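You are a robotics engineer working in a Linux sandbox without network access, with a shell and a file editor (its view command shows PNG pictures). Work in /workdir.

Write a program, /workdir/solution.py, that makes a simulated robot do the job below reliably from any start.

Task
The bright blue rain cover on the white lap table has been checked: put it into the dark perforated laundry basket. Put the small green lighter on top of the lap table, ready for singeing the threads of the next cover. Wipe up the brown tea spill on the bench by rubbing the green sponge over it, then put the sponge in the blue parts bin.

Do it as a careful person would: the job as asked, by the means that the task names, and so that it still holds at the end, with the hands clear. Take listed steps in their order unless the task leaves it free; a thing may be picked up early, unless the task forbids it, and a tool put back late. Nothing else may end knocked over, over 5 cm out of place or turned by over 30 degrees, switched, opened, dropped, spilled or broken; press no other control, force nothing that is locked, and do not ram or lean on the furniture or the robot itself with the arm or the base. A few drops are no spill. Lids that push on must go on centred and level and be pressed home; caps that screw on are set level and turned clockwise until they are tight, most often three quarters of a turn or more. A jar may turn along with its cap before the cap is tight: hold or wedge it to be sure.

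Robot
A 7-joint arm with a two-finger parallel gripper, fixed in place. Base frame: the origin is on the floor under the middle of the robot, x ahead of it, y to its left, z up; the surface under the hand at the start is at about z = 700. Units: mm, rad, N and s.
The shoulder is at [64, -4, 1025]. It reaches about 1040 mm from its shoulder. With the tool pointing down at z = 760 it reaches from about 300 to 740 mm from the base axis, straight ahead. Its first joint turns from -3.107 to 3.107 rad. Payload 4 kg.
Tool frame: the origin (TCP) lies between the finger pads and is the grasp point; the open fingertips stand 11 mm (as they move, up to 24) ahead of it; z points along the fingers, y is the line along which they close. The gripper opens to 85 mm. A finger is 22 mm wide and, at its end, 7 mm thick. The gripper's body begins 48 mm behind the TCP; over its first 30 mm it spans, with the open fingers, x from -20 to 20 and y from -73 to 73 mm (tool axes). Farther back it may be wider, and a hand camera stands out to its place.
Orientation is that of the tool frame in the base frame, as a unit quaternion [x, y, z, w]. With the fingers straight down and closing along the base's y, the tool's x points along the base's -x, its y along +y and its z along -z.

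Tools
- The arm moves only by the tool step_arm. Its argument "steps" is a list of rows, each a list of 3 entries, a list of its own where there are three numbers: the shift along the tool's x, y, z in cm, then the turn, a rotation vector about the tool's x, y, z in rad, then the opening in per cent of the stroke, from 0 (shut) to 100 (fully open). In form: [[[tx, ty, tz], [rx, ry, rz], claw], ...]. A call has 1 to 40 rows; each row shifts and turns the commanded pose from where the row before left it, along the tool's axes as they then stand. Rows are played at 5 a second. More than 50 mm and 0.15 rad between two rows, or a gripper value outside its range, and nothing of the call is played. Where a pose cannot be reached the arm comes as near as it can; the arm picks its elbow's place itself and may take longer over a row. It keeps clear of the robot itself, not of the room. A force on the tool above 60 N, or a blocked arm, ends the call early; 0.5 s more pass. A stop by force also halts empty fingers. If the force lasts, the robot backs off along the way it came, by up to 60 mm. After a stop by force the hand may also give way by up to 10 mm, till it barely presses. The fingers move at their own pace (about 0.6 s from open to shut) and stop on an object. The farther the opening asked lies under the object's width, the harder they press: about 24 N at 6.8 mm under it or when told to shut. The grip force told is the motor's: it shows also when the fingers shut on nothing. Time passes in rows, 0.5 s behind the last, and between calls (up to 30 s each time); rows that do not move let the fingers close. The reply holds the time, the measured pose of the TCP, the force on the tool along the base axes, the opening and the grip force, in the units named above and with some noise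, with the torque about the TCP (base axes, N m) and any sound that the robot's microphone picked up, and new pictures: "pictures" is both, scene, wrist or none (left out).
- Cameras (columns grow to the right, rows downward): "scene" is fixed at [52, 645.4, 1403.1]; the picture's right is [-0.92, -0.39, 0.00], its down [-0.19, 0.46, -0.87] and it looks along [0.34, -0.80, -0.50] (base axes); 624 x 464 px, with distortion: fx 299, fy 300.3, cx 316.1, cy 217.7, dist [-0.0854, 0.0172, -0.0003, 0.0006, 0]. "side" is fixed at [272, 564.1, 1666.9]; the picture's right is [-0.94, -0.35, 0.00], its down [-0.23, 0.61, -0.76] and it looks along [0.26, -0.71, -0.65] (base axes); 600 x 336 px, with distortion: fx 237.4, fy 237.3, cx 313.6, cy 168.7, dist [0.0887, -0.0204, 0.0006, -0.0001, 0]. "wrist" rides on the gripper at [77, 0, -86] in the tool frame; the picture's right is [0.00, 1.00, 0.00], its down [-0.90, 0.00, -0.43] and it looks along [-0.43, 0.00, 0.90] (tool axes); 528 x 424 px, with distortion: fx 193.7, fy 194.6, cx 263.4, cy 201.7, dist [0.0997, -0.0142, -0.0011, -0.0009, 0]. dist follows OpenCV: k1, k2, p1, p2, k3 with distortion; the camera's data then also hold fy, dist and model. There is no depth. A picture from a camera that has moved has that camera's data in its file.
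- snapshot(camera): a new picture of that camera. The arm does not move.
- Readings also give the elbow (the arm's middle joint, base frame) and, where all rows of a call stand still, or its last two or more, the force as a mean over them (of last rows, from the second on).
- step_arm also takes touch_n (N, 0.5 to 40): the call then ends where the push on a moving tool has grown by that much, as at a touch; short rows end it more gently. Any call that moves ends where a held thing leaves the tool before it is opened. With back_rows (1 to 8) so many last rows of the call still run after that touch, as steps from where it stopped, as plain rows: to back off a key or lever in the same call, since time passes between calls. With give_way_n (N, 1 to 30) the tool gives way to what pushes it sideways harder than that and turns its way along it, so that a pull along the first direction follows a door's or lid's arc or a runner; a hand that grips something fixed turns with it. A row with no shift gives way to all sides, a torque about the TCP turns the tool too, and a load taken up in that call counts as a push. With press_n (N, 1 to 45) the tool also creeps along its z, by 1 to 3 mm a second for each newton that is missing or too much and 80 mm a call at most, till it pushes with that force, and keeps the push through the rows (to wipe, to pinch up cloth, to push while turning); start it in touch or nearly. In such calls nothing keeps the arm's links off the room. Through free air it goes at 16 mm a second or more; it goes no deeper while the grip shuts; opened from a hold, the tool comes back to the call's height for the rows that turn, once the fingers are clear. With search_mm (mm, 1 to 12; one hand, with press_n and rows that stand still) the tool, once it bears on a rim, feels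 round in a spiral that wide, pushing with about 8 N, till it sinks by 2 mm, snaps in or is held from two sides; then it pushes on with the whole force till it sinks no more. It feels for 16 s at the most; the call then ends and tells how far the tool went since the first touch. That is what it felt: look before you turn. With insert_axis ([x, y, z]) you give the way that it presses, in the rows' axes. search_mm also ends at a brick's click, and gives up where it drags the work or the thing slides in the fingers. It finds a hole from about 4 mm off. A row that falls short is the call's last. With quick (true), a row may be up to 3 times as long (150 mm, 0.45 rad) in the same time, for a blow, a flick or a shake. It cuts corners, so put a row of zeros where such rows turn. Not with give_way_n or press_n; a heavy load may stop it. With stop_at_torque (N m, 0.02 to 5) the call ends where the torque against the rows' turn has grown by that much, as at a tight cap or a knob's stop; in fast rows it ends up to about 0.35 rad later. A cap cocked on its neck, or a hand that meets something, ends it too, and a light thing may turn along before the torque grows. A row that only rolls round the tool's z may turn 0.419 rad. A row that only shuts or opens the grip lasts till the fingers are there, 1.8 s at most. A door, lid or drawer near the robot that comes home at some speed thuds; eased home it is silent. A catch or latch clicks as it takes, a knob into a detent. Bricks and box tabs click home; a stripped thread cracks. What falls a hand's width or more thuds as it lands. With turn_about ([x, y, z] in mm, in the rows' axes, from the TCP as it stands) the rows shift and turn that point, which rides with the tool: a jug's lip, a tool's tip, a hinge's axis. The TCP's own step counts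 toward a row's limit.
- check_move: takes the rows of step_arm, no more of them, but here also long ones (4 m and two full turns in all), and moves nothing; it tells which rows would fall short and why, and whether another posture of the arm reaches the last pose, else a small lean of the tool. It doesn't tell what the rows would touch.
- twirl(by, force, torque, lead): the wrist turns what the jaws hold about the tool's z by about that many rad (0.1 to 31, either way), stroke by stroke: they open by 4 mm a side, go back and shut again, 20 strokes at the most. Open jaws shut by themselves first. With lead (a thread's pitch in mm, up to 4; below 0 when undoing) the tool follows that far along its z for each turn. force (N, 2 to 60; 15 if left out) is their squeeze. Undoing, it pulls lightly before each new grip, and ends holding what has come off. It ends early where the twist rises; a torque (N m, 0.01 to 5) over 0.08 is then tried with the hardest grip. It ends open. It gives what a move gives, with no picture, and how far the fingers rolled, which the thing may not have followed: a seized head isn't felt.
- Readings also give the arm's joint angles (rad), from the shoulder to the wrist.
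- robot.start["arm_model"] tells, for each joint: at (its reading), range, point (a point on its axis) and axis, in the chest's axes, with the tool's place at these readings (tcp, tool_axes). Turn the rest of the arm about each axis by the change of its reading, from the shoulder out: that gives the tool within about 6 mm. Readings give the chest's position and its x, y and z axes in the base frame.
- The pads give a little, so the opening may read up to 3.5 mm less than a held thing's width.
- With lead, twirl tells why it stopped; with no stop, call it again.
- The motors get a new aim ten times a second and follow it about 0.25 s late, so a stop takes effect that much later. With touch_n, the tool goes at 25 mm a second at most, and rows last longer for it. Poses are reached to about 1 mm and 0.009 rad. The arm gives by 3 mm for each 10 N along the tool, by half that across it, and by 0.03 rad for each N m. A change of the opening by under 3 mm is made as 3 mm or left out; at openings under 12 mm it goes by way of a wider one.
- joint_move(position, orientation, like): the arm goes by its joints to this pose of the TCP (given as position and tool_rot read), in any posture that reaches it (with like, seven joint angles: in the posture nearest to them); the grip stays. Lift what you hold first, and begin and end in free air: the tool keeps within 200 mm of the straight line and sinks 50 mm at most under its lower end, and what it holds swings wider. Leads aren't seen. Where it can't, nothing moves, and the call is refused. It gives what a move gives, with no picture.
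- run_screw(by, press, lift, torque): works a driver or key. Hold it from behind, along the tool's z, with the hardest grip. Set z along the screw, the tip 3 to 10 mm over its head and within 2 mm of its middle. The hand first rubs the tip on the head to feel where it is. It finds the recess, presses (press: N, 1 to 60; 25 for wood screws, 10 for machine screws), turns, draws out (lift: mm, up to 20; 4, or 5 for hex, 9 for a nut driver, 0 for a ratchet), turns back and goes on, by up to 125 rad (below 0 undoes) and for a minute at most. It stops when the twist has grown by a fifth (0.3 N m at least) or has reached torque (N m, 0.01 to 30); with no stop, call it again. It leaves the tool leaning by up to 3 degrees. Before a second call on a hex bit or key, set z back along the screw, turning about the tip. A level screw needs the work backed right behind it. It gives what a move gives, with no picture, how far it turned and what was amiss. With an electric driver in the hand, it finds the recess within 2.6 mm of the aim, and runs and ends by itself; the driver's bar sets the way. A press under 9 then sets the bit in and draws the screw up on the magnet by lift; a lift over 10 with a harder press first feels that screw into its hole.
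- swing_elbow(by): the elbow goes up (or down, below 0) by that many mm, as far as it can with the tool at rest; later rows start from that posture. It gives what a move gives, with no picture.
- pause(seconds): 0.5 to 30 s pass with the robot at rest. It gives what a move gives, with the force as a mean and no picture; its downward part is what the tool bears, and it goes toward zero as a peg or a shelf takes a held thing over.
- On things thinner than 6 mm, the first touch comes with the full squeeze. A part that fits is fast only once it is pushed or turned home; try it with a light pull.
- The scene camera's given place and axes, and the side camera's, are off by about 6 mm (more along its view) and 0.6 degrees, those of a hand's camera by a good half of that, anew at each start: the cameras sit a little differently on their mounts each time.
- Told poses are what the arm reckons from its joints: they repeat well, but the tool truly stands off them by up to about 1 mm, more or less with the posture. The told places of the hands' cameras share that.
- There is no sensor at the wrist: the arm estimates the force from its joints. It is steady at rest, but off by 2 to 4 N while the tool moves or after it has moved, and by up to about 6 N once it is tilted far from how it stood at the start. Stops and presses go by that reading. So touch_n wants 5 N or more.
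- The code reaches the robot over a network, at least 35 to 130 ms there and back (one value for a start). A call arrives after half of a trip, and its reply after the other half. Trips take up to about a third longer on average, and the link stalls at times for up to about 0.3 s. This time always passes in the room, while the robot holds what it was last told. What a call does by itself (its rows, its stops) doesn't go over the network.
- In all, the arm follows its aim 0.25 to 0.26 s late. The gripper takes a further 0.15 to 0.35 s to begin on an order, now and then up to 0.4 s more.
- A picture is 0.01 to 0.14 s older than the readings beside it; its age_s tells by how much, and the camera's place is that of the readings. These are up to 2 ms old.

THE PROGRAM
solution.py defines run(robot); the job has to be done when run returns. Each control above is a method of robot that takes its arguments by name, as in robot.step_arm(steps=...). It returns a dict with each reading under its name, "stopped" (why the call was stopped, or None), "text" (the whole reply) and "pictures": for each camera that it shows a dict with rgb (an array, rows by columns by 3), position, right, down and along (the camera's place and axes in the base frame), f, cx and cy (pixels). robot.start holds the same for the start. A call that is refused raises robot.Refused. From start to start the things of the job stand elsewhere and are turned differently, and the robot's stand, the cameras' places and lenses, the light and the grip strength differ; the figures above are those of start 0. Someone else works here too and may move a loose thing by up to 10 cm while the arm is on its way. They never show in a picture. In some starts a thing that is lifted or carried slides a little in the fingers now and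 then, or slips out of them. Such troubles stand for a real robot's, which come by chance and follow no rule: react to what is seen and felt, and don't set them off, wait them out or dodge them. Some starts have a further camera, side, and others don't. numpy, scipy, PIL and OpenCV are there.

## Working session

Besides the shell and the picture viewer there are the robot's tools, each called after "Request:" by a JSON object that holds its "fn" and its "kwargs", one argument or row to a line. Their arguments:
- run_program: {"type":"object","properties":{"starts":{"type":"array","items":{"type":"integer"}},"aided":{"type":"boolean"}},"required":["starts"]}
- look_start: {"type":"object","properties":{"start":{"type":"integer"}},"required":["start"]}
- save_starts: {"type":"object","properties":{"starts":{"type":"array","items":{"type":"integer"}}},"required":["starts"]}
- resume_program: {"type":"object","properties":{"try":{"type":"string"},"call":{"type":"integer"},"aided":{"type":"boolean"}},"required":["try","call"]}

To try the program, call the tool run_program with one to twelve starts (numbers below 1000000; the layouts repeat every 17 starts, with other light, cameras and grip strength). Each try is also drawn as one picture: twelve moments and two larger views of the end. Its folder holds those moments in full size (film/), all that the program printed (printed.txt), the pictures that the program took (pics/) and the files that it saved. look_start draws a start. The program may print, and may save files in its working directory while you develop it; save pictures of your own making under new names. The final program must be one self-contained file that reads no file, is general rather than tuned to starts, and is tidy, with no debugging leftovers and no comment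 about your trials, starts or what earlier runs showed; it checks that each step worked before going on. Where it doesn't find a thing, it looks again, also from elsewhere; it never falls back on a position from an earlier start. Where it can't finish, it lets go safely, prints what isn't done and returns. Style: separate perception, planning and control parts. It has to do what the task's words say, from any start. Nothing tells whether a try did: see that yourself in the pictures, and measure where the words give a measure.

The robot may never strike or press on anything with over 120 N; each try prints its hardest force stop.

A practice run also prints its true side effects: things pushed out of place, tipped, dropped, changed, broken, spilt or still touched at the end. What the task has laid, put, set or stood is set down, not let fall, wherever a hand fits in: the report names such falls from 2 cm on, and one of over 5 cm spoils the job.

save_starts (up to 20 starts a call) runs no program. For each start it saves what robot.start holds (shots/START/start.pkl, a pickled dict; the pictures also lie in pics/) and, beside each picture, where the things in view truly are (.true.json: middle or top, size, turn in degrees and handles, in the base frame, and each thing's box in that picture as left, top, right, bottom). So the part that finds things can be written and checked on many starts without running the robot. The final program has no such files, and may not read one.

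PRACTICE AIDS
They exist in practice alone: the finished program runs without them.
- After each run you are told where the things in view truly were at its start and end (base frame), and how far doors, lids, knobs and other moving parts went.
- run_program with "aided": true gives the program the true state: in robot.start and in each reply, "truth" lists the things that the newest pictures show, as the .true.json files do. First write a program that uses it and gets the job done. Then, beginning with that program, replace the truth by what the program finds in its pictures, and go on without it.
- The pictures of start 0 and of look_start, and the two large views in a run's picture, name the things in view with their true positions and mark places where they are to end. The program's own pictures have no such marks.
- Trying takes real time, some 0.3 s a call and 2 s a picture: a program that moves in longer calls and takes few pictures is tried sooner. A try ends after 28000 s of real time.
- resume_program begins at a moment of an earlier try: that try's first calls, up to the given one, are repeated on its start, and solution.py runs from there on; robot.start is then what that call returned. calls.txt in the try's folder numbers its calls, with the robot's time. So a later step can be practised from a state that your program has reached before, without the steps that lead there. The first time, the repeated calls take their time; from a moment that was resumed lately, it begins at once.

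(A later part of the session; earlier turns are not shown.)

Request:
{"fn": "run_program", "kwargs": {
  "starts": [39,40,43,44,45,46,47,48,49,50,51,52]
}}

```text
start 39: the program ran to its end; ended at 200 s after 96 calls; force stops 0; side effects: none; picture: runs/011_start39/film.png
truly, at the start (base frame, mm): bright blue rain cover middle [844.0, 183.0, 960.0], its own corners (two of the hem, then the upper outer ends) [[759.0, 269.0, 967.0], [753.0, 132.0, 959.0], [904.0, 30.0, 971.0], [949.0, 297.0, 959.0]], the middle of its top edge [933.0, 167.0, 953.0], 90% lying open; laundry basket middle [770.0, -515.0, 874.0], turned -90.0 degrees; thread lighter middle [322.0, 266.0, 706.0], turned -13.0 degrees; lap table top top [780.0, 80.0, 950.0], turned -90.0 degrees; scouring sponge middle [330.0, -230.0, 713.0]; parts bin middle [288.0, -398.0, 762.0], turned -119.0 degrees
truly, at the end (base frame, mm): bright blue rain cover middle [723.0, -488.0, 779.0], its own corners (two of the hem, then the upper outer ends) [[751.0, -440.0, 742.0], [666.0, -451.0, 769.0], [728.0, -543.0, 748.0], [733.0, -492.0, 750.0]], the middle of its top edge [792.0, -501.0, 764.0], 34% lying open; laundry basket middle [770.0, -515.0, 874.0], turned -90.0 degrees; thread lighter middle [789.0, 101.0, 956.0], turned 8.0 degrees; lap table top top [780.0, 80.0, 950.0], turned -90.0 degrees; scouring sponge middle [277.0, -408.0, 717.0]; parts bin middle [288.0, -398.0, 762.0], turned -119.0 degrees
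truly, parts that move: left folding leg turns from 0 (shut) to 96 (open) degrees: -0 at the start, -0 to 0.1 on the way, 0.1 at the end; right folding leg turns from 0 (shut) to 96 (open) degrees: -0 at the start, -0 to -0 on the way, -0 at the end
The job is done.

start 40: the program ran to its end; ended at 196 s after 95 calls; force stops 0; side effects: none; picture: runs/011_start40/film.png
truly, at the start (base frame, mm): bright blue rain cover middle [844.0, 183.0, 960.0], its own corners (two of the hem, then the upper outer ends) [[759.0, 270.0, 967.0], [753.0, 132.0, 959.0], [904.0, 30.0, 971.0], [949.0, 297.0, 959.0]], the middle of its top edge [933.0, 167.0, 953.0], 90% lying open; laundry basket middle [770.0, -515.0, 874.0], turned -90.0 degrees; thread lighter middle [441.0, 208.0, 706.0], turned -85.0 degrees; lap table top top [780.0, 80.0, 950.0], turned -90.0 degrees; scouring sponge middle [330.0, -230.0, 713.0]; parts bin middle [312.0, -400.0, 762.0], turned 71.0 degrees
truly, at the end (base frame, mm): bright blue rain cover middle [730.0, -483.0, 784.0], its own corners (two of the hem, then the upper outer ends) [[687.0, -425.0, 762.0], [671.0, -445.0, 798.0], [724.0, -506.0, 738.0], [806.0, -473.0, 747.0]], the middle of its top edge [792.0, -550.0, 782.0], 38% lying open; laundry basket middle [770.0, -515.0, 874.0], turned -90.0 degrees; thread lighter middle [809.0, 101.0, 956.0], turned -172.0 degrees; lap table top top [780.0, 80.0, 950.0], turned -90.0 degrees; scouring sponge middle [311.0, -414.0, 717.0]; parts bin middle [312.0, -400.0, 762.0], turned 71.0 degrees
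truly, parts that move: left folding leg turns from 0 (shut) to 96 (open) degrees: -0 at the start, -0 to 0.1 on the way, 0.1 at the end; right folding leg turns from 0 (shut) to 96 (open) degrees: -0 at the start, -0 to -0 on the way, -0 at the end
The job is done.

start 43: the program ran to its end; ended at 238 s after 127 calls; force stops 0; side effects: none; picture: runs/011_start43/film.png
truly, at the start (base frame, mm): bright blue rain cover middle [844.0, 383.0, 960.0], its own corners (two of the hem, then the upper outer ends) [[759.0, 470.0, 967.0], [753.0, 332.0, 959.0], [904.0, 230.0, 971.0], [949.0, 497.0, 959.0]], the middle of its top edge [933.0, 367.0, 953.0], 90% lying open; laundry basket middle [770.0, -315.0, 874.0], turned -90.0 degrees; thread lighter middle [266.0, 266.0, 706.0], turned 10.0 degrees; lap table top top [780.0, 280.0, 950.0], turned -90.0 degrees; scouring sponge middle [330.0, -30.0, 713.0]; parts bin middle [272.0, -251.0, 762.0], turned 154.0 degrees; bottle cap middle [508.0, -108.0, 891.0], turned 110.0 degrees
truly, at the end (base frame, mm): bright blue rain cover middle [773.0, -332.0, 788.0], its own corners (two of the hem, then the upper outer ends) [[738.0, -283.0, 774.0], [705.0, -349.0, 853.0], [713.0, -305.0, 745.0], [840.0, -334.0, 722.0]], the middle of its top edge [810.0, -375.0, 770.0], 37% lying open; laundry basket middle [770.0, -315.0, 874.0], turned -90.0 degrees; thread lighter middle [760.0, 304.0, 956.0], turned -157.0 degrees; lap table top top [780.0, 280.0, 950.0], turned -90.0 degrees; scouring sponge middle [286.0, -257.0, 717.0]; parts bin middle [272.0, -251.0, 762.0], turned 154.0 degrees; bottle cap middle [508.0, -108.0, 891.0], turned 110.0 degrees; water bottle middle [508.0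, -108.0, 799.0], turned 110.0 degrees
truly, parts that move: left folding leg turns from 0 (shut) to 96 (open) degrees: -0 at the start, -0 to 0.1 on the way, 0.1 at the end; right folding leg turns from 0 (shut) to 96 (open) degrees: -0 at the start, -0 to -0 on the way, -0 at the end
Could not put the lighter on the lap table at try 1: stopped in row 14: the held thing left the tool
The job is done.

start 44: the program ran to its end; ended at 184 s after 95 calls; force stops 0; side effects: none; picture: runs/011_start44/film.png
truly, at the start (base frame, mm): bright blue rain cover middle [844.0, 383.0, 960.0], its own corners (two of the hem, then the upper outer ends) [[759.0, 469.0, 967.0], [753.0, 332.0, 959.0], [904.0, 230.0, 971.0], [949.0, 497.0, 959.0]], the middle of its top edge [933.0, 367.0, 953.0], 90% lying open; laundry basket middle [770.0, -315.0, 874.0], turned -90.0 degrees; thread lighter middle [395.0, 383.0, 706.0], turned -176.0 degrees; lap table top top [780.0, 280.0, 950.0], turned -90.0 degrees; scouring sponge middle [330.0, -30.0, 713.0]; parts bin middle [315.0, -284.0, 762.0], turned -136.0 degrees; bottle cap middle [508.0, -108.0, 891.0], turned 110.0 degrees
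truly, at the end (base frame, mm): bright blue rain cover middle [751.0, -323.0, 779.0], its own corners (two of the hem, then the upper outer ends) [[741.0, -255.0, 760.0], [722.0, -352.0, 786.0], [663.0, -321.0, 729.0], [801.0, -334.0, 742.0]], the middle of its top edge [755.0, -402.0, 772.0], 35% lying open; laundry basket middle [770.0, -315.0, 874.0], turned -90.0 degrees; thread lighter middle [777.0, 296.0, 956.0], turned -157.0 degrees; lap table top top [780.0, 280.0, 950.0], turned -90.0 degrees; scouring sponge middle [304.0, -300.0, 717.0]; parts bin middle [315.0, -284.0, 762.0], turned -136.0 degrees; bottle cap middle [508.0, -108.0, 891.0], turned 110.0 degrees; water bottle middle [508.0, -108.0, 799.0], turned 110.0 degrees
truly, parts that move: left folding leg turns from 0 (shut) to 96 (open) degrees: -0 at the start, -0 to -0 on the way, -0 at the end; right folding leg turns from 0 (shut) to 96 (open) degrees: -0 at the start, -0 to -0 on the way, -0 at the end
The job is done.

start 45: the program ran to its end; ended at 239 s after 127 calls; force stops 0; side effects: none; picture: runs/011_start45/film.png
truly, at the start (base frame, mm): bright blue rain cover middle [844.0, 183.0, 960.0], its own corners (two of the hem, then the upper outer ends) [[759.0, 269.0, 967.0], [753.0, 132.0, 959.0], [904.0, 30.0, 971.0], [949.0, 297.0, 959.0]], the middle of its top edge [933.0, 167.0, 953.0], 90% lying open; laundry basket middle [770.0, -515.0, 874.0], turned -90.0 degrees; thread lighter middle [382.0, 71.0, 706.0], turned -162.0 degrees; lap table top top [780.0, 80.0, 950.0], turned -90.0 degrees; scouring sponge middle [330.0, -230.0, 713.0]; parts bin middle [294.0, -475.0, 762.0], turned 65.0 degrees; bottle cap middle [508.0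, -308.0, 891.0], turned 110.0 degrees
truly, at the end (base frame, mm): bright blue rain cover middle [722.0, -489.0, 776.0], its own corners (two of the hem, then the upper outer ends) [[775.0, -430.0, 746.0], [668.0, -456.0, 788.0], [715.0, -538.0, 736.0], [716.0, -503.0, 751.0]], the middle of its top edge [785.0, -521.0, 759.0], 36% lying open; laundry basket middle [770.0, -515.0, 874.0], turned -90.0 degrees; thread lighter middle [818.0, 102.0, 956.0], turned -172.0 degrees; lap table top top [780.0, 80.0, 950.0], turned -90.0 degrees; scouring sponge middle [283.0, -491.0, 717.0]; parts bin middle [294.0, -475.0, 762.0], turned 65.0 degrees
truly, parts that move: left folding leg turns from 0 (shut) to 96 (open) degrees: -0 at the start, -0 to 0.1 on the way, 0.1 at the end; right folding leg turns from 0 (shut) to 96 (open) degrees: -0 at the start, -0 to -0 on the way, -0 at the end
Could not put the lighter on the lap table at try 1: stopped in row 21: the held thing left the tool
The job is done.

start 46: the program ran to its end; ended at 192 s after 95 calls; force stops 0; side effects: none; picture: runs/011_start46/film.png
truly, at the start (base frame, mm): bright blue rain cover middle [844.0, 333.0, 960.0], its own corners (two of the hem, then the upper outer ends) [[759.0, 419.0, 967.0], [753.0, 282.0, 959.0], [904.0, 180.0, 971.0], [949.0, 447.0, 959.0]], the middle of its top edge [933.0, 317.0, 953.0], 90% lying open; laundry basket middle [770.0, -365.0, 874.0], turned -90.0 degrees; thread lighter middle [361.0, 354.0, 706.0], turned -179.0 degrees; lap table top top [780.0, 230.0, 950.0], turned -90.0 degrees; scouring sponge middle [330.0, -80.0, 713.0]; parts bin middle [323.0, -339.0, 762.0], turned -5.0 degrees
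truly, at the end (base frame, mm): bright blue rain cover middle [757.0, -375.0, 787.0], its own corners (two of the hem, then the upper outer ends) [[705.0, -336.0, 773.0], [708.0, -320.0, 825.0], [734.0, -356.0, 750.0], [844.0, -385.0, 726.0]], the middle of its top edge [809.0, -433.0, 780.0], 36% lying open; laundry basket middle [770.0, -365.0, 874.0], turned -90.0 degrees; thread lighter middle [781.0, 252.0, 956.0], turned -161.0 degrees; lap table top top [780.0, 230.0, 950.0], turned -90.0 degrees; scouring sponge middle [342.0, -341.0, 717.0]; parts bin middle [323.0, -339.0, 762.0], turned -5.0 degrees; bottle cap middle [508.0, -158.0, 891.0], turned 110.0 degrees
truly, parts that move: left folding leg turns from 0 (shut) to 96 (open) degrees: -0 at the start, -0 to -0 on the way, 0 at the end; right folding leg turns from 0 (shut) to 96 (open) degrees: -0 at the start, -0 to -0 on the way, -0 at the end
The job is done.

start 47: the program ran to its end; ended at 197 s after 96 calls; force stops 0; side effects: none; picture: runs/011_start47/film.png
truly, at the start (base frame, mm): bright blue rain cover middle [844.0, 333.0, 960.0], its own corners (two of the hem, then the upper outer ends) [[759.0, 419.0, 967.0], [753.0, 282.0, 959.0], [904.0, 180.0, 971.0], [949.0, 447.0, 959.0]], the middle of its top edge [933.0, 317.0, 953.0], 90% lying open; laundry basket middle [770.0, -365.0, 874.0], turned -90.0 degrees; thread lighter middle [241.0, 260.0, 706.0], turned -18.0 degrees; lap table top top [780.0, 230.0, 950.0], turned -90.0 degrees; scouring sponge middle [330.0, -80.0, 713.0]; parts bin middle [338.0, -350.0, 762.0], turned -168.0 degrees; bottle cap middle [508.0, -158.0, 891.0], turned 110.0 degrees
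truly, at the end (base frame, mm): bright blue rain cover middle [785.0, -362.0, 787.0], its own corners (two of the hem, then the upper outer ends) [[836.0, -304.0, 761.0], [717.0, -320.0, 803.0], [736.0, -394.0, 752.0], [823.0, -394.0, 733.0]], the middle of its top edge [843.0, -425.0, 787.0], 36% lying open; laundry basket middle [770.0, -365.0, 874.0], turned -90.0 degrees; thread lighter middle [769.0, 247.0, 956.0], turned 20.0 degrees; lap table top top [780.0, 230.0, 950.0], turned -90.0 degrees; scouring sponge middle [359.0, -345.0, 717.0]; parts bin middle [338.0, -350.0, 762.0], turned -168.0 degrees; bottle cap middle [508.0, -158.0, 891.0], turned 110.0 degrees
truly, parts that move: left folding leg turns from 0 (shut) to 96 (open) degrees: -0 at the start, -0 to 0.1 on the way, 0.1 at the end; right folding leg turns from 0 (shut) to 96 (open) degrees: -0 at the start, -0 to -0 on the way, -0 at the end
The job is done.

start 48: the program ran to its end; ended at 188 s after 95 calls; force stops 0; side effects: none; picture: runs/011_start48/film.png
truly, at the start (base frame, mm): bright blue rain cover middle [844.0, 183.0, 960.0], its own corners (two of the hem, then the upper outer ends) [[759.0, 269.0, 967.0], [753.0, 132.0, 959.0], [904.0, 30.0, 971.0], [949.0, 297.0, 959.0]], the middle of its top edge [933.0, 167.0, 953.0], 90% lying open; laundry basket middle [770.0, -515.0, 874.0], turned -90.0 degrees; thread lighter middle [324.0, 89.0, 706.0], turned 161.0 degrees; lap table top top [780.0, 80.0, 950.0], turned -90.0 degrees; scouring sponge middle [330.0, -230.0, 713.0]; parts bin middle [311.0, -425.0, 762.0], turned 112.0 degrees
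truly, at the end (base frame, mm): bright blue rain cover middle [723.0, -497.0, 781.0], its own corners (two of the hem, then the upper outer ends) [[719.0, -435.0, 761.0], [667.0, -531.0, 793.0], [710.0, -484.0, 739.0], [786.0, -503.0, 753.0]], the middle of its top edge [741.0, -571.0, 787.0], 36% lying open; laundry basket middle [770.0, -515.0, 874.0], turned -90.0 degrees; thread lighter middle [755.0, 94.0, 956.0], turned 165.0 degrees; lap table top top [780.0, 80.0, 950.0], turned -90.0 degrees; scouring sponge middle [318.0, -442.0, 717.0]; parts bin middle [311.0, -425.0, 762.0], turned 112.0 degrees
truly, parts that move: left folding leg turns from 0 (shut) to 96 (open) degrees: -0 at the start, -0 to -0 on the way, 0 at the end; right folding leg turns from 0 (shut) to 96 (open) degrees: -0 at the start, -0 to -0 on the way, -0 at the end
The job is done.

start 49: the program ran to its end; ended at 183 s after 95 calls; force stops 0; side effects: none; picture: runs/011_start49/film.png
truly, at the start (base frame, mm): bright blue rain cover middle [844.0, 433.0, 960.0], its own corners (two of the hem, then the upper outer ends) [[759.0, 520.0, 967.0], [753.0, 382.0, 959.0], [904.0, 280.0, 971.0], [949.0, 547.0, 959.0]], the middle of its top edge [933.0, 417.0, 953.0], 90% lying open; laundry basket middle [770.0, -265.0, 874.0], turned -90.0 degrees; thread lighter middle [324.0, 336.0, 706.0], turned -81.0 degrees; lap table top top [780.0, 330.0, 950.0], turned -90.0 degrees; scouring sponge middle [330.0, 20.0, 713.0]; parts bin middle [280.0, -206.0, 762.0], turned 166.0 degrees; bottle cap middle [508.0, -58.0, 891.0], turned 110.0 degrees
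truly, at the end (base frame, mm): bright blue rain cover middle [771.0, 390.0, 965.0], its own corners (two of the hem, then the upper outer ends) [[700.0, 457.0, 956.0], [712.0, 333.0, 959.0], [788.0, 314.0, 951.0], [822.0, 467.0, 952.0]], the middle of its top edge [855.0, 373.0, 972.0], 47% lying open; laundry basket middle [770.0, -265.0, 874.0], turned -90.0 degrees; thread lighter middle [756.0, 351.0, 967.0], turned -156.0 degrees; lap table top top [780.0, 330.0, 950.0], turned -90.0 degrees; scouring sponge middle [300.0, -211.0, 717.0]; parts bin middle [280.0, -206.0, 762.0], turned 166.0 degrees; bottle cap middle [508.0, -58.0, 891.0], turned 110.0 degrees; water bottle middle [508.0, -58.0, 799.0], turned 110.0 degrees
truly, parts that move: right folding leg turns from 0 (shut) to 96 (open) degrees: -0 at the start, -0 to -0 on the way, -0 at the end; left folding leg turns from 0 (shut) to 96 (open) degrees: -0 at the start, -0 to 0.2 on the way, 0.2 at the end
Could not put the rain cover into the laundry basket at try 1: no clear way for the hand
Could not put the rain cover into the laundry basket at try 2: no clear way for the hand
Could not put the rain cover into the laundry basket at try 3: no clear way for the hand
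Could not put the rain cover into the laundry basket at try 4: no clear way for the hand
Could not put the rain cover into the laundry basket at try 5: no clear way for the hand
Could not put the rain cover into the laundry basket at try 6: no clear way for the hand
Not done: put the rain cover into the laundry basket

start 50: the program ran to its end; ended at 219 s after 111 calls; force stops 0; side effects: none; picture: runs/011_start50/film.png
truly, at the start (base frame, mm): bright blue rain cover middle [894.0, 233.0, 960.0], its own corners (two of the hem, then the upper outer ends) [[809.0, 319.0, 967.0], [803.0, 182.0, 959.0], [954.0, 80.0, 971.0], [999.0, 347.0, 959.0]], the middle of its top edge [983.0, 217.0, 953.0], 90% lying open; laundry basket middle [820.0, -465.0, 874.0], turned -90.0 degrees; thread lighter middle [261.0, 282.0, 706.0], turned 178.0 degrees; lap table top top [830.0, 130.0, 950.0], turned -90.0 degrees; scouring sponge middle [380.0, -180.0, 713.0]; parts bin middle [340.0, -397.0, 762.0], turned -165.0 degrees; bottle cap middle [558.0, -258.0, 891.0], turned 110.0 degrees
truly, at the end (base frame, mm): bright blue rain cover middle [782.0, -445.0, 783.0], its own corners (two of the hem, then the upper outer ends) [[732.0, -424.0, 761.0], [732.0, -417.0, 820.0], [767.0, -470.0, 733.0], [826.0, -399.0, 753.0]], the middle of its top edge [856.0, -462.0, 755.0], 31% lying open; laundry basket middle [820.0, -465.0, 874.0], turned -90.0 degrees; thread lighter middle [811.0, 151.0, 956.0], turned -169.0 degrees; lap table top top [830.0, 130.0, 950.0], turned -90.0 degrees; scouring sponge middle [360.0, -396.0, 717.0]; parts bin middle [340.0, -397.0, 762.0], turned -165.0 degrees; bottle cap middle [558.0, -258.0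, 891.0], turned 110.0 degrees
truly, parts that move: left folding leg turns from 0 (shut) to 96 (open) degrees: -0 at the start, -0 to -0 on the way, -0 at the end; right folding leg turns from 0 (shut) to 96 (open) degrees: -0 at the start, -0 to -0 on the way, -0 at the end
Could not put the lighter on the lap table at try 1: stopped in row 1: the held thing left the tool
The job is done.

start 51: the program ran to its end; ended at 193 s after 95 calls; force stops 0; side effects: none; picture: runs/011_start51/film.png
truly, at the start (base frame, mm): bright blue rain cover middle [844.0, 83.0, 960.0], its own corners (two of the hem, then the upper outer ends) [[759.0, 169.0, 967.0], [753.0, 32.0, 959.0], [904.0, -70.0, 971.0], [949.0, 197.0, 959.0]], the middle of its top edge [933.0, 67.0, 953.0], 90% lying open; laundry basket middle [770.0, -615.0, 874.0], turned -90.0 degrees; thread lighter middle [350.0, 143.0, 706.0], turned -124.0 degrees; lap table top top [780.0, -20.0, 950.0], turned -90.0 degrees; scouring sponge middle [330.0, -330.0, 713.0]; parts bin middle [336.0, -597.0, 762.0], turned 11.0 degrees
truly, at the end (base frame, mm): bright blue rain cover middle [699.0, -586.0, 777.0], its own corners (two of the hem, then the upper outer ends) [[713.0, -534.0, 750.0], [634.0, -560.0, 749.0], [739.0, -634.0, 775.0], [739.0, -594.0, 755.0]], the middle of its top edge [769.0, -587.0, 804.0], 33% lying open; laundry basket middle [770.0, -615.0, 874.0], turned -90.0 degrees; thread lighter middle [791.0, -1.0, 956.0], turned 180.0 degrees; lap table top top [780.0, -20.0, 950.0], turned -90.0 degrees; scouring sponge middle [354.0, -596.0, 717.0]; parts bin middle [336.0, -597.0, 762.0], turned 11.0 degrees
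truly, parts that move: left folding leg turns from 0 (shut) to 96 (open) degrees: -0 at the start, -0 to 0.1 on the way, 0.1 at the end; right folding leg turns from 0 (shut) to 96 (open) degrees: -0 at the start, -0 to -0 on the way, -0 at the end
The job is done.

start 52: the program ran to its end; ended at 198 s after 97 calls; force stops 0; side effects: none; picture: runs/011_start52/film.png
truly, at the start (base frame, mm): bright blue rain cover middle [894.0, 433.0, 960.0], its own corners (two of the hem, then the upper outer ends) [[809.0, 520.0, 967.0], [803.0, 382.0, 959.0], [954.0, 280.0, 971.0], [999.0, 547.0, 959.0]], the middle of its top edge [983.0, 417.0, 953.0], 90% lying open; laundry basket middle [820.0, -265.0, 874.0], turned -90.0 degrees; thread lighter middle [248.0, 181.0, 706.0], turned 103.0 degrees; lap table top top [830.0, 330.0, 950.0], turned -90.0 degrees; scouring sponge middle [380.0, 20.0, 713.0]; parts bin middle [360.0, -147.0, 762.0], turned 98.0 degrees; bottle cap middle [558.0, -58.0, 891.0], turned 110.0 degrees
truly, at the end (base frame, mm): bright blue rain cover middle [801.0, -275.0, 791.0], its own corners (two of the hem, then the upper outer ends) [[763.0, -240.0, 759.0], [728.0, -271.0, 839.0], [760.0, -254.0, 737.0], [851.0, -271.0, 740.0]], the middle of its top edge [846.0, -325.0, 791.0], 33% lying open; laundry basket middle [820.0, -265.0, 874.0], turned -90.0 degrees; thread lighter middle [799.0, 249.0, 956.0], turned 19.0 degrees; lap table top top [830.0, 330.0, 950.0], turned -90.0 degrees; scouring sponge middle [365.0, -166.0, 717.0]; parts bin middle [360.0, -147.0, 762.0], turned 98.0 degrees; bottle cap middle [558.0, -58.0, 891.0], turned 110.0 degrees; water bottle middle [558.0, -58.0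, 799.0], turned 110.0 degrees
truly, parts that move: right folding leg turns from 0 (shut) to 96 (open) degrees: -0 at the start, -0 to -0 on the way, -0 at the end; left folding leg turns from 0 (shut) to 96 (open) degrees: -0 at the start, -0 to -0 on the way, -0 at the end
The job is done.
```

```bash
cd /workdir; sed -n '15,62p' runs/011_start49/log.txt | cut -c1-175; for s in 43 45 50; do echo == $s; grep -B4 -A3 "PRINT Could" runs/011_start$s/log.txt | cut -c1-330;  grep "find_box" runs/011_start$s/log.txt | head -8; done
```

```text
  mount_error -> [ 4.5   4.59  3.21 -0.   -0.    0.  ] (0.8s)
  find_table -> T([800.6 350.  700. ] yaw 92 w400.0 m0.85) (0.1s)
  find_basket -> T([ 774.3 -265.   700. ] yaw 0 w422.0 m0.88) (0.2s)
  find_bin -> T([ 285.5 -207.5  700. ] yaw 77 w150.0 m0.96) (0.3s)
  find_bottle -> T([512.8 -59.9 700. ] yaw 0 w66.0 m1.00) (0.0s)
  find_cloth -> Cloth([848. 443. 965.] d95 n1714) (0.0s)
#15 step_arm 3 {} t34.2 [539.3, 249.8, 1240.0] F[1.8, -0.7, -0.9] w60.4/0.0 q[ 0.23  0.02 -0.25  1.52  0.    0.8   0.  ] ['mean force: [1.81, -0.81, -0.96]']
#16 step_arm 7 {} t36.5 [733.7, 331.2, 1144.0] F[-0.6, -0.5, 0.4] w60.4/0.0 q[ 0.38  0.76 -0.21  0.58  0.14  1.27  0.01] 
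#17 snapshot
#18 step_arm 3 {} t38.5 [694.8, 401.2, 1145.0] F[0.7, -1.3, -0.2] w60.1/0.0 q[ 0.52  0.75 -0.18  0.59  0.18  1.26 -0.11] 
#19 snapshot
  find_cloth -> Cloth([847. 445. 965.] d96 n2667) (0.0s)
  pinch -> P([811.5 423.3 965. ] z[ 0.53  0.3  -0.8 ] x[0.69 0.39 0.61]) (0.0s)
#20 step_arm 5 {} t40.4 [811.8, 423.3, 1035.9] F[0.3, -0.5, -1.0] w60.4/0.2 q[ 0.48  1.06 -0.17  0.36  0.17  1.08 -0.04] 
#21 snapshot
  cloth_is_there -> True (0.0s)
#22 step_arm 4 {'touch_n': 6.0} t44.3 [812.2, 423.7, 972.0] F[0.1, -0.9, 0.4] w60.4/0.2 q[ 0.47  1.04 -0.16  0.62  0.18  0.84 -0.06] ["stopped in row 4: the force on the tool 
#23 snapshot
  cloth_is_there -> True (0.0s)
#24 step_arm 1 {} t46.0 [811.1, 423.9, 974.8] F[0.5, -0.9, -0.8] w60.1/0.0 q[ 0.47  1.03 -0.16  0.62  0.18  0.84 -0.06] 
#25 step_arm 3 {} t49.1 [811.7, 423.8, 976.4] F[0.6, -0.4, 2.3] w2.0/31.9 q[ 0.47  1.04 -0.17  0.6   0.18  0.86 -0.06] ['mean force: [0.76, -0.78, 1.47]']
#26 step_arm 12 {} t52.2 [725.1, 377.6, 1214.6] F[0.1, -0.4, -0.7] w2.0/31.9 q[ 0.48  0.78 -0.17  0.36  0.15  1.36 -0.03] 
  into_basket -> P([ 774.3 -265.   835. ] z[ 0.19 -0.07 -0.98] x[ 0.92 -0.34  0.2 ]) (0.1s)
PRINT Could not put the rain cover into the laundry basket at try 1: no clear way for the hand
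#27 step_arm 4 {} t53.8 [695.2, 359.9, 1253.6] F[1.1, -0.8, -1.5] w2.0/32.3 q[ 0.48  0.69 -0.17  0.39  0.14  1.42 -0.03] 
  into_basket -> P([ 774.3 -265.   835. ] z[ 0.19 -0.07 -0.98] x[ 0.92 -0.34  0.2 ]) (0.1s)
PRINT Could not put the rain cover into the laundry basket at try 2: no clear way for the hand
#28 step_arm 4 {} t55.3 [663.2, 341.5, 1294.5] F[1.3, -1.2, 0.0] w2.0/32.1 q[ 0.47  0.62 -0.18  0.38  0.14  1.5  -0.02] 
  into_basket -> P([ 774.3 -265.   835. ] z[ 0.19 -0.07 -0.98] x[ 0.92 -0.34  0.2 ]) (0.1s)
PRINT Could not put the rain cover into the laundry basket at try 3: no clear way for the hand
#29 step_arm 4 {} t56.8 [624.8, 320.5, 1334.2] F[0.2, -0.2, 0.0] w2.0/31.6 q[ 0.47  0.54 -0.18  0.37  0.14  1.58 -0.02] 
  into_basket -> P([ 774.3 -265.   835. ] z[ 0.19 -0.07 -0.98] x[ 0.92 -0.34  0.2 ]) (0.1s)
PRINT Could not put the rain cover into the laundry basket at try 4: no clear way for the hand
#30 step_arm 4 {} t58.4 [578.4, 293.3, 1373.9] F[0.9, -0.4, -0.6] w2.0/31.6 q[ 0.46  0.44 -0.18  0.38  0.13  1.67 -0.02] 
  into_basket -> P([ 774.3 -265.   835. ] z[ 0.19 -0.07 -0.98] x[ 0.92 -0.34  0.2 ]) (0.1s)
PRINT Could not put the rain cover into the laundry basket at try 5: no clear way for the hand
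#31 step_arm 4 {} t59.9 [522.2, 261.4, 1414.0] F[0.1, 0.3, -0.8] w2.0/32.5 q[ 0.45  0.34 -0.18  0.38  0.12  1.78 -0.02] 
  into_basket -> P([ 774.3 -265.   835. ] z[ 0.19 -0.07 -0.98] x[ 0.92 -0.34  0.2 ]) (0.1s)
PRINT Could not put the rain cover into the laundry basket at try 6: no clear way for the hand
#32 step_arm 16 {} t63.8 [749.9, 390.1, 1175.4] F[0.1, -0.5, -0.6] w2.0/32.0 q[ 0.48  0.84 -0.15  0.36  0.13  1.29 -0.02] 
#33 step_arm 24 {'touch_n': 6.0} t72.8 [750.8, 390.2, 977.4] F[-0.7, -1.3, 0.0] w2.0/32.0 q[ 0.44  0.82 -0.16  1.07  0.19  0.61 -0.11] ["stopped in row 11: the force on the to
#34 step_arm 14 {'touch_n': 6.0} t74.1 [750.6, 390.1, 977.4] F[0.1, -1.7, 0.8] w2.0/31.1 q[ 0.44  0.82 -0.16  1.06  0.19  0.62 -0.11] ["stopped in row 1: the force on the tool
#35 step_arm 3 {} t75.8 [750.0, 390.2, 976.9] F[0.4, -1.4, 0.4] w31.7/0.1 q[ 0.44  0.82 -0.16  1.06  0.19  0.62 -0.11] ['mean force: [0.23, -1.43, 0.9]']
#36 step_arm 6 {} t77.6 [750.0, 390.4, 1056.9] F[0.5, -0.1, -1.1] w32.0/0.0 q[ 0.44  0.77 -0.18  0.89  0.17  0.83 -0.08] 
  find_box -> T([328.2 329.4 700. ] yaw 99 w24.0 m0.83) (0.6s)
#37 step_arm 3 {} t79.8 [750.1, 390.2, 1056.4] F[0.6, 0.0, -1.0] w47.9/0.1 q[ 0.44  0.77 -0.18  0.89  0.17  0.83 -0.08] ['mean force: [0.62, -0.07, -0.88]']
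  grasp -> P([329.  324.7 728.9] z[-0.05  0.29 -0.96] x[-0.16  0.94  0.3 ]) (0.0s)
#38 step_arm 17 {} t83.8 [328.3, 325.8, 869.9] F[-0.2, -0.9, -1.1] w47.9/0.0 q[ 0.24  0.5  -0.62  2.02  0.08  0.53  0.9 ] 
== 43
#45 step_arm 3 {} t95.0 [271.4, 268.3, 728.7] F[-1.9, -1.0, 1.6] w24.3/39.7 q[ 1.68  0.88  0.8   2.44  1.09 -0.39 -2.06] ['mean force: [-1.8, -0.96, 1.72]']
#46 step_arm 2 {} t96.2 [271.8, 268.7, 774.0] F[-1.0, 0.1, -1.1] w24.0/39.4 q[ 1.5   0.61  0.52  2.42  1.44 -0.06 -2.35] 
  onto_table -> P([747.1 299.4 978.7] z[ 0.27  0.12 -0.96] x[0.88 0.38 0.3 ]) (0.1s)
#47 step_arm 40 {} t99.6 [270.5, 269.0, 1001.0] F[0.1, 0.1, -1.7] w0.0/31.1 q[ 0.77  0.02 -0.35  2.05  0.31  0.92 -1.11] ['heard: thud', 'stopped in row 14: the held thing left the tool; the commanded pose is now the measured one']
PRINT Could not put the lighter on the lap table at try 1: stopped in row 14: the held thing left the tool
#48 step_arm 2 {} t100.7 [270.0, 269.3, 1041.3] F[-1.6, 0.0, -0.3] w0.0/31.1 q[ 0.76 -0.03 -0.34  1.95  0.26  1.05 -1.04] 
#49 step_arm 8 {} t102.9 [269.9, 269.7, 1179.9] F[0.9, -0.6, -0.9] w0.0/31.4 q[ 0.74 -0.07 -0.33  1.54  0.21  1.48 -0.9 ] 
#50 step_arm 3 {} t104.9 [270.0, 269.5, 1179.9] F[0.8, -1.2, -0.6] w85.1/0.1 q[ 0.74 -0.07 -0.33  1.54  0.21  1.48 -0.9 ] ['mean force: [0.86, -1.11, -0.56]']
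  find_box -> T([276.5 267.7 700. ] yaw 11 w12.0 m0.76) (0.6s)
  find_box -> T([276.4 269.5 700. ] yaw 10 w24.0 m0.85) (0.0s)
  find_box -> T([276.2 269.2 700. ] yaw 10 w24.0 m0.86) (0.0s)
  find_box -> T([276.1 263.3 700. ] yaw 128 w24.0 m0.81) (0.8s)
  find_box -> T([273.6 263.6 700. ] yaw 128 w24.0 m0.85) (0.0s)
  find_box -> T([273.9 263.3 700. ] yaw 128 w24.0 m0.87) (0.0s)
  find_box -> T([332.3 -27.6 700. ] yaw 30 w47.0 m0.95) (0.2s)
  find_box -> T([333.7 -27.2 700. ] yaw 29 w47.0 m0.95) (0.0s)
== 45
#45 step_arm 3 {} t91.8 [369.9, 68.3, 728.7] F[0.0, -0.2, -1.9] w23.9/33.8 q[ 0.24  0.7   0.07  2.49  0.26 -0.25 -0.14] ['mean force: [-0.51, -0.19, -1.35]']
#46 step_arm 2 {} t93.0 [369.1, 67.8, 774.4] F[-0.2, 1.2, -0.2] w23.9/33.4 q[ 0.18  0.52 -0.01  2.47  0.28 -0.05 -0.16] 
  onto_table -> P([770.   98.6 978.7] z[ 0.19  0.02 -0.98] x[0.97 0.13 0.2 ]) (0.1s)
#47 step_arm 36 {} t98.0 [491.5, 82.6, 1017.8] F[0.3, 0.5, -0.3] w0.0/25.0 q[-0.18  0.24 -0.43  1.73  0.11  1.   -0.03] ['heard: thud', 'stopped in row 21: the held thing left the tool; the commanded pose is now the measured one']
PRINT Could not put the lighter on the lap table at try 1: stopped in row 21: the held thing left the tool
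#48 step_arm 2 {} t99.0 [491.0, 82.8, 1058.3] F[0.5, -0.6, -2.4] w0.0/24.3 q[-0.18  0.2  -0.43  1.64  0.09  1.12 -0.01] 
#49 step_arm 8 {} t101.2 [492.9, 82.4, 1179.3] F[0.4, 1.5, -1.6] w0.0/24.5 q[-0.16  0.18 -0.42  1.26  0.07  1.51  0.01] 
#50 step_arm 3 {} t103.2 [491.8, 82.2, 1179.2] F[0.2, 1.5, -1.6] w85.3/0.0 q[-0.16  0.18 -0.42  1.26  0.07  1.51  0.01] ['mean force: [0.18, 1.4, -1.65]']
  find_box -> T([374.4  70.3 700. ] yaw 18 w24.0 m0.83) (0.7s)
  find_box -> T([373.5  69.8 700. ] yaw 18 w24.0 m0.89) (0.1s)
  find_box -> T([372.4  69.3 700. ] yaw 18 w24.0 m0.90) (0.0s)
  find_box -> T([471.4  85.1 700. ] yaw 18 w24.0 m0.73) (0.7s)
  find_box -> T([470.2  82.3 700. ] yaw 16 w24.0 m0.88) (0.1s)
  find_box -> T([470.2  82.3 700. ] yaw 16 w24.0 m0.91) (0.1s)
  find_box -> T([ 326.9 -228.8  700. ] yaw 29 w47.0 m0.92) (0.2s)
  find_box -> T([ 327.4 -228.8  700. ] yaw 29 w47.0 m0.95) (0.0s)
== 50
  onto_table -> P([803.5 148.8 979.5] z[ 0.29  0.06 -0.95] x[0.94 0.18 0.3 ]) (0.1s)
#47 step_arm 40 {} t108.1 [730.0, 219.5, 1017.4] F[0.6, 0.2, 0.0] w24.0/24.5 q[ 0.28  0.8  -0.16  0.79  0.17  1.26 -0.23] 
#48 step_arm 4 {} t109.5 [800.6, 149.0, 1017.3] F[-0.1, -0.5, -0.2] w12.0/3.0 q[ 0.17  1.02 -0.17  0.34  0.14  1.49 -0.03] 
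#49 step_arm 4 {'touch_n': 6.0} t109.8 [800.5, 149.0, 1017.1] F[-0.1, -0.7, -0.3] w0.0/19.1 q[ 0.17  1.02 -0.17  0.34  0.14  1.49 -0.03] ['stopped in row 1: the held thing left the tool; the commanded pose is now the measured one']
PRINT Could not put the lighter on the lap table at try 1: stopped in row 1: the held thing left the tool
#50 step_arm 2 {} t110.8 [779.8, 144.6, 1057.0] F[0.4, 0.0, -1.4] w0.0/19.3 q[ 0.16  0.94 -0.17  0.37  0.14  1.53 -0.03] 
#51 step_arm 8 {} t112.9 [701.7, 129.4, 1179.7] F[0.7, -0.4, -0.9] w0.0/19.3 q[ 0.16  0.74 -0.17  0.39  0.13  1.72 -0.03] 
#52 step_arm 3 {} t114.9 [701.6, 129.7, 1179.9] F[0.2, -0.3, 0.0] w84.9/0.1 q[ 0.16  0.74 -0.17  0.38  0.13  1.73 -0.03] ['mean force: [0.22, -0.56, -0.23]']
  find_box -> T([249.1 280.4 700. ] yaw 1 w24.0 m0.81) (0.7s)
  find_box -> T([251.9 280.3 700. ] yaw 178 w24.0 m0.86) (0.0s)
  find_box -> T([251.7 280.  700. ] yaw 178 w24.0 m0.86) (0.0s)
  find_box -> T([ 379.1 -180.4  700. ] yaw 28 w47.0 m0.96) (0.2s)
  find_box -> T([ 378.4 -181.4  700. ] yaw 28 w47.0 m0.95) (0.0s)
  find_box -> T([ 378.5 -181.8  700. ] yaw 28 w47.0 m0.96) (0.0s)
```

```bash
cd /workdir && cat > slides.py <<'E'
import re,glob,sys,numpy as np
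for f in sorted(glob.glob(sys.argv[1]+'/log.txt')):
    L=open(f).read().split('\n'); out=[]
    for i,l in enumerate(L):
        m=re.match(r'\s+(onto_table|into_bin|wipe|grasp) -> (?:\[\d+: )?P\(\[([^\]]*)\] z\[([^\]]*)\]',l)
        if m and m.group(1)!='grasp':
            p=np.array(m.group(2).split(),float); z=np.array(m.group(3).split(),float)
            t=[k for k in L[i+1:i+9] if 'touch_n' in k]
            if t:
                a=np.array(eval(re.search(r't[\d.]+ (\[[^\]]*\])',t[-1] if m.group(1)!='wipe' else t[0]).group(1))); out.append(f"{m.group(1)} {a[2]-p[2]:+.1f} lean {np.arccos(-z[2]):.2f} w{re.search(r' w([\d./]+)',t[-1]).group(1)}")
    print(f.split('/')[1],out)
E
python slides.py 'runs/01[01]*'
```

```text
010_start36 ['onto_table +2.7 lean 0.28 w23.9/37.6', 'wipe +0.3 lean 0.00 w28.3/6.2', 'into_bin -2.7 lean 0.14 w28.3/6.3']
010_start37 ['onto_table +0.2 lean 0.32 w24.0/24.5', 'wipe +0.1 lean 0.00 w28.8/6.2', 'into_bin -2.2 lean 0.14 w28.8/5.6']
010_start38 ['onto_table +0.3 lean 0.32 w24.1/37.7', 'wipe +0.5 lean 0.00 w28.6/6.5', 'into_bin -1.8 lean 0.14 w28.6/6.1']
010_start42 ['onto_table +1.4 lean 0.32 w23.9/20.3', 'wipe +2.4 lean 0.00 w27.9/6.2', 'into_bin -1.5 lean 0.14 w27.9/6.0']
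011_start39 ['onto_table +0.2 lean 0.32 w24.0/35.0', 'wipe +0.1 lean 0.00 w27.5/6.6', 'into_bin -1.2 lean 0.14 w27.3/6.1']
011_start40 ['onto_table +0.2 lean 0.28 w24.1/28.6', 'wipe +2.0 lean 0.00 w28.1/5.4', 'into_bin -3.2 lean 0.14 w28.1/6.3']
011_start43 ['onto_table +1.0 lean 0.28 w24.0/40.0', 'wipe +0.8 lean 0.00 w19.5/10.6', 'into_bin -3.0 lean 0.14 w27.5/5.6']
011_start44 ['onto_table -0.1 lean 0.32 w23.9/21.9', 'wipe -0.4 lean 0.00 w28.3/6.5', 'into_bin -2.4 lean 0.14 w28.3/6.1']
011_start45 ['onto_table -4.1 lean 0.28 w23.9/33.7', 'wipe +1.4 lean 0.00 w25.6/7.7', 'into_bin -2.3 lean 0.14 w25.6/7.7']
011_start46 ['onto_table +0.1 lean 0.32 w24.2/29.9', 'wipe +2.0 lean 0.00 w27.7/6.3', 'into_bin -1.8 lean 0.14 w27.7/6.1']
011_start47 ['onto_table +1.1 lean 0.32 w24.0/33.2', 'wipe +0.4 lean 0.00 w27.3/6.6', 'into_bin -1.0 lean 0.14 w27.3/6.3']
011_start48 ['onto_table +0.7 lean 0.14 w24.0/28.9', 'wipe +1.7 lean 0.00 w28.1/6.2', 'into_bin -1.6 lean 0.14 w28.1/5.9']
011_start49 ['onto_table +5.9 lean 0.32 w24.1/31.3', 'wipe +2.4 lean 0.00 w28.1/5.6', 'into_bin -2.4 lean 0.14 w28.1/6.4']
011_start50 ['onto_table +37.6 lean 0.32 w0.0/19.1', 'wipe +0.0 lean 0.00 w27.9/6.4', 'into_bin -4.1 lean 0.14 w27.9/6.7']
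011_start51 ['onto_table +0.5 lean 0.20 w24.0/26.0', 'wipe +0.7 lean 0.00 w27.6/6.4', 'into_bin -2.1 lean 0.14 w27.6/6.4']
011_start52 ['onto_table +9.8 lean 0.35 w24.1/24.9', 'wipe +0.9 lean 0.00 w28.7/5.9', 'into_bin -1.5 lean 0.14 w28.3/5.4']
```

```bash
cd /workdir && for s in 43 45; do echo == $s; grep -A24 "box_is_there" runs/011_start$s/log.txt | tail -25 | grep -v snapshot | cut -c1-120; done; grep -B8 -A3 "box_is_there" runs/011_start45/log.txt | sed -n 14,26p | cut -c1-120
```

```text
== 43
  box_is_there -> True (0.0s)
#103 step_arm 3 {} t184.6 [334.5, -27.0, 733.9] F[-1.3, 0.6, 5.3] w26.9/6.0 q[-0.09  0.66  0.01  2.43 -0.15  0.06  0.75]
#104 step_arm 2 {} t185.6 [333.3, -27.1, 778.0] F[0.1, 1.0, 0.1] w26.2/5.3 q[-0.06  0.5   0.06  2.41 -0.13  0.23  0.74] 
  wipe -> [8: P([360.7  93.5 733.9] z[ 0.  0. -1.] x[0.87 0.5  0.  ]) .. P([366.9  97.  733.9] z[ 0.  0. -1.] x[0.87 0.5
#105 step_arm 6 {} t187.7 [362.0, 93.0, 758.6] F[-0.5, 0.4, 0.6] w26.2/5.1 q[ 0.37  0.6   0.1   2.3  -0.21  0.26  0.43] 
#106 step_arm 2 {'touch_n': 6.0} t189.7 [361.0, 93.3, 734.7] F[-0.2, 0.1, 4.8] w19.5/10.6 q[ 0.34  0.67  0.06  2.3  -0.2
#107 step_arm 40 {'press_n': 6.602816224817606} t198.3 [305.0, 205.9, 729.3] F[-0.9, 2.3, 7.5] w27.5/6.5 q[ 0.76  0.69  
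#108 step_arm 11 {'press_n': 6.602816224817606} t201.2 [365.6, 99.1, 729.3] F[-2.1, 4.1, 7.5] w27.5/7.4 q[ 0.34  0.69  0
#109 step_arm 2 {} t202.2 [366.5, 97.5, 756.9] F[-0.2, 1.6, -0.5] w27.2/4.9 q[ 0.35  0.61  0.07  2.28 -0.17  0.26  0.39]
#110 step_arm 6 {} t204.0 [286.3, 73.6, 830.8] F[1.2, 0.2, -0.5] w27.2/5.0 q[ 0.42  0.26  0.13  2.51 -0.11  0.34  0.33] 
#112 step_arm 5 {} t205.8 [236.8, 159.3, 830.0] F[0.6, -0.7, 1.0] w27.2/5.1 q[ 0.87  0.26  0.15  2.51 -0.09  0.33 -0.12]
  spill_left -> ([], 1.0) (0.0s)
#114 step_arm 22 {} t211.1 [306.7, -83.8, 1064.4] F[-0.8, 1.3, 0.5] w27.2/5.1 q[ 0.44 -0.22  0.56  1.97  0.18  1.3  -0.7
#116 step_arm 12 {} t214.4 [108.3, -252.8, 1065.9] F[-0.5, 0.1, 0.7] w27.2/4.7 q[ 0.2  -0.63  0.9   1.99  0.51  1.48 -0.
  find_bin -> T([ 275.5 -250.1  700. ] yaw 64 w150.0 m0.98) (0.3s)
  into_bin -> P([ 287.7 -256.3  740.8] z[ 0.14 -0.07 -0.99] x[ 0.89 -0.43  0.15]) (0.6s)
#118 step_arm 14 {} t218.9 [288.4, -256.0, 889.5] F[-1.3, -0.8, 1.1] w27.2/5.1 q[ 1.21 -0.58  1.77  2.23  0.81  0.79 -0.
  bin_has_moved -> False (0.0s)
#120 step_arm 10 {'touch_n': 6.0} t226.2 [288.5, -256.9, 737.8] F[-0.5, -0.6, 4.1] w27.5/5.6 q[ 1.65 -0.83  2.41  2.37  
#121 step_arm 3 {} t228.0 [287.4, -256.8, 737.1] F[0.7, 0.0, -0.3] w57.6/0.0 q[ 1.65 -0.83  2.41  2.37  1.69  0.44 -1.13
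== 45
  box_is_there -> True (0.0s)
#103 step_arm 3 {} t184.8 [327.3, -229.8, 734.0] F[-0.6, -0.2, 2.4] w25.6/7.7 q[-0.66  0.7   0.08  2.19 -0.22  0.26  1.4
#104 step_arm 2 {} t185.8 [326.9, -229.6, 777.9] F[-0.2, 1.0, -0.4] w25.2/5.8 q[-0.63  0.57  0.12  2.18 -0.19  0.39  1.4
  wipe -> [8: P([ 302.6 -109.2  734. ] z[ 0.01 -0.01 -1.  ] x[ 0.99 -0.17  0.01]) .. P([ 314.3 -111.2  734. ] z[ 0.01 -0
#105 step_arm 11 {} t188.8 [303.0, -109.2, 758.3] F[0.4, 2.2, -1.0] w25.2/5.8 q[-0.29  0.57  0.17  2.45 -0.6   0.15  0.8
#106 step_arm 2 {'touch_n': 6.0} t190.7 [303.1, -108.7, 735.4] F[1.0, 0.7, 1.8] w25.6/7.7 q[-0.41  0.65  0.02  2.46 -0.6
#107 step_arm 40 {'press_n': 5.0129534913050176} t199.3 [333.4, -1.3, 730.1] F[-0.1, 4.2, 3.5] w25.6/8.0 q[ 0.01  0.67  
#108 step_arm 10 {'press_n': 5.0129534913050176} t201.9 [314.5, -109.1, 729.7] F[-0.4, 4.7, 5.2] w25.6/8.0 q[-0.41  0.67
#109 step_arm 2 {} t202.9 [314.9, -110.6, 758.3] F[0.7, 0.9, -0.7] w25.2/6.3 q[-0.31  0.57  0.13  2.43 -0.52  0.14  0.77
#110 step_arm 6 {} t204.8 [248.7, -82.2, 838.2] F[0.9, -1.7, 0.2] w25.2/6.4 q[ 0.04  0.24  0.52  2.52 -0.22  0.48  0.5 ]
#112 step_arm 5 {} t206.6 [265.7, 15.8, 837.8] F[0.9, -1.4, 0.5] w25.2/6.2 q[ 0.42  0.24  0.44  2.51 -0.23  0.49  0.04] 
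  spill_left -> ([], 1.0) (0.0s)
#114 step_arm 22 {} t211.8 [362.0, -318.3, 1064.1] F[-3.3, 0.6, -2.2] w25.2/6.1 q[-0.13  0.31  0.91  1.54 -0.24  1.31 -0
#116 step_arm 14 {} t215.3 [127.9, -431.0, 1063.8] F[0.7, 1.3, -2.0] w25.2/6.0 q[-0.74  0.31  0.96  1.55 -0.32  1.34  0.
  find_bin -> T([ 291.3 -473.6  700. ] yaw 335 w150.0 m0.98) (0.3s)
  into_bin -> P([ 285.5 -485.   740.8] z[-0.07 -0.14 -0.99] x[-0.42 -0.9   0.16]) (0.8s)
#118 step_arm 13 {} t219.8 [286.0, -486.1, 891.1] F[-0.4, 0.4, 1.1] w25.2/6.0 q[-0.46  0.82  1.08  1.57 -0.69  1.06 -0.3
  bin_has_moved -> False (0.0s)
#120 step_arm 10 {'touch_n': 6.0} t227.3 [284.7, -486.0, 738.5] F[-0.2, -1.9, 1.2] w25.6/7.7 q[-0.56  1.03  0.87  1.67 -
#121 step_arm 3 {} t228.9 [285.4, -484.6, 737.6] F[-1.0, -1.3, -0.3] w57.5/0.0 q[-0.56  1.03  0.87  1.67 -0.91  0.77 -0.
  grasp -> P([465.6  81.  728.9] z[ 0.28  0.08 -0.96] x[0.92 0.26 0.3 ]) (0.0s)
#72 step_arm 3 {} t138.4 [465.7, 82.0, 784.1] F[0.1, 1.2, 0.0] w48.4/0.0 q[ 0.13  0.57 -0.05  2.26 -0.04  0.01  0.14] 
#73 snapshot
  find_box -> T([470.2  82.3 700. ] yaw 16 w24.0 m0.91) (0.1s)
  grasp -> P([465.7  81.  728.9] z[ 0.28  0.08 -0.96] x[0.92 0.27 0.3 ]) (0.0s)
#74 step_arm 1 {} t139.4 [465.0, 80.5, 755.5] F[-1.6, 0.9, 0.0] w48.4/0.1 q[ 0.13  0.66 -0.06  2.27 -0.04 -0.08  0.15] 
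#75 step_arm 2 {'touch_n': 6.0} t141.1 [466.9, 80.7, 729.4] F[0.4, 1.3, -0.3] w48.4/0.0 q[ 0.12  0.74 -0.06  2.27 -0.03 
#76 snapshot
  box_is_there -> True (0.0s)
#77 step_arm 3 {} t142.8 [466.9, 80.7, 729.9] F[-0.4, 2.1, 0.4] w23.9/34.0 q[ 0.12  0.74 -0.06  2.27 -0.03 -0.17  0.15] 
#78 step_arm 2 {} t143.8 [466.2, 80.3, 774.4] F[0.7, 0.5, -0.3] w23.9/34.0 q[ 0.12  0.6  -0.06  2.26 -0.03 -0.02  0.15] 
  onto_table -> P([803.9  99.9 979.9] z[ 0.29  0.04 -0.96] x[0.95 0.13 0.3 ]) (0.1s)
--
```

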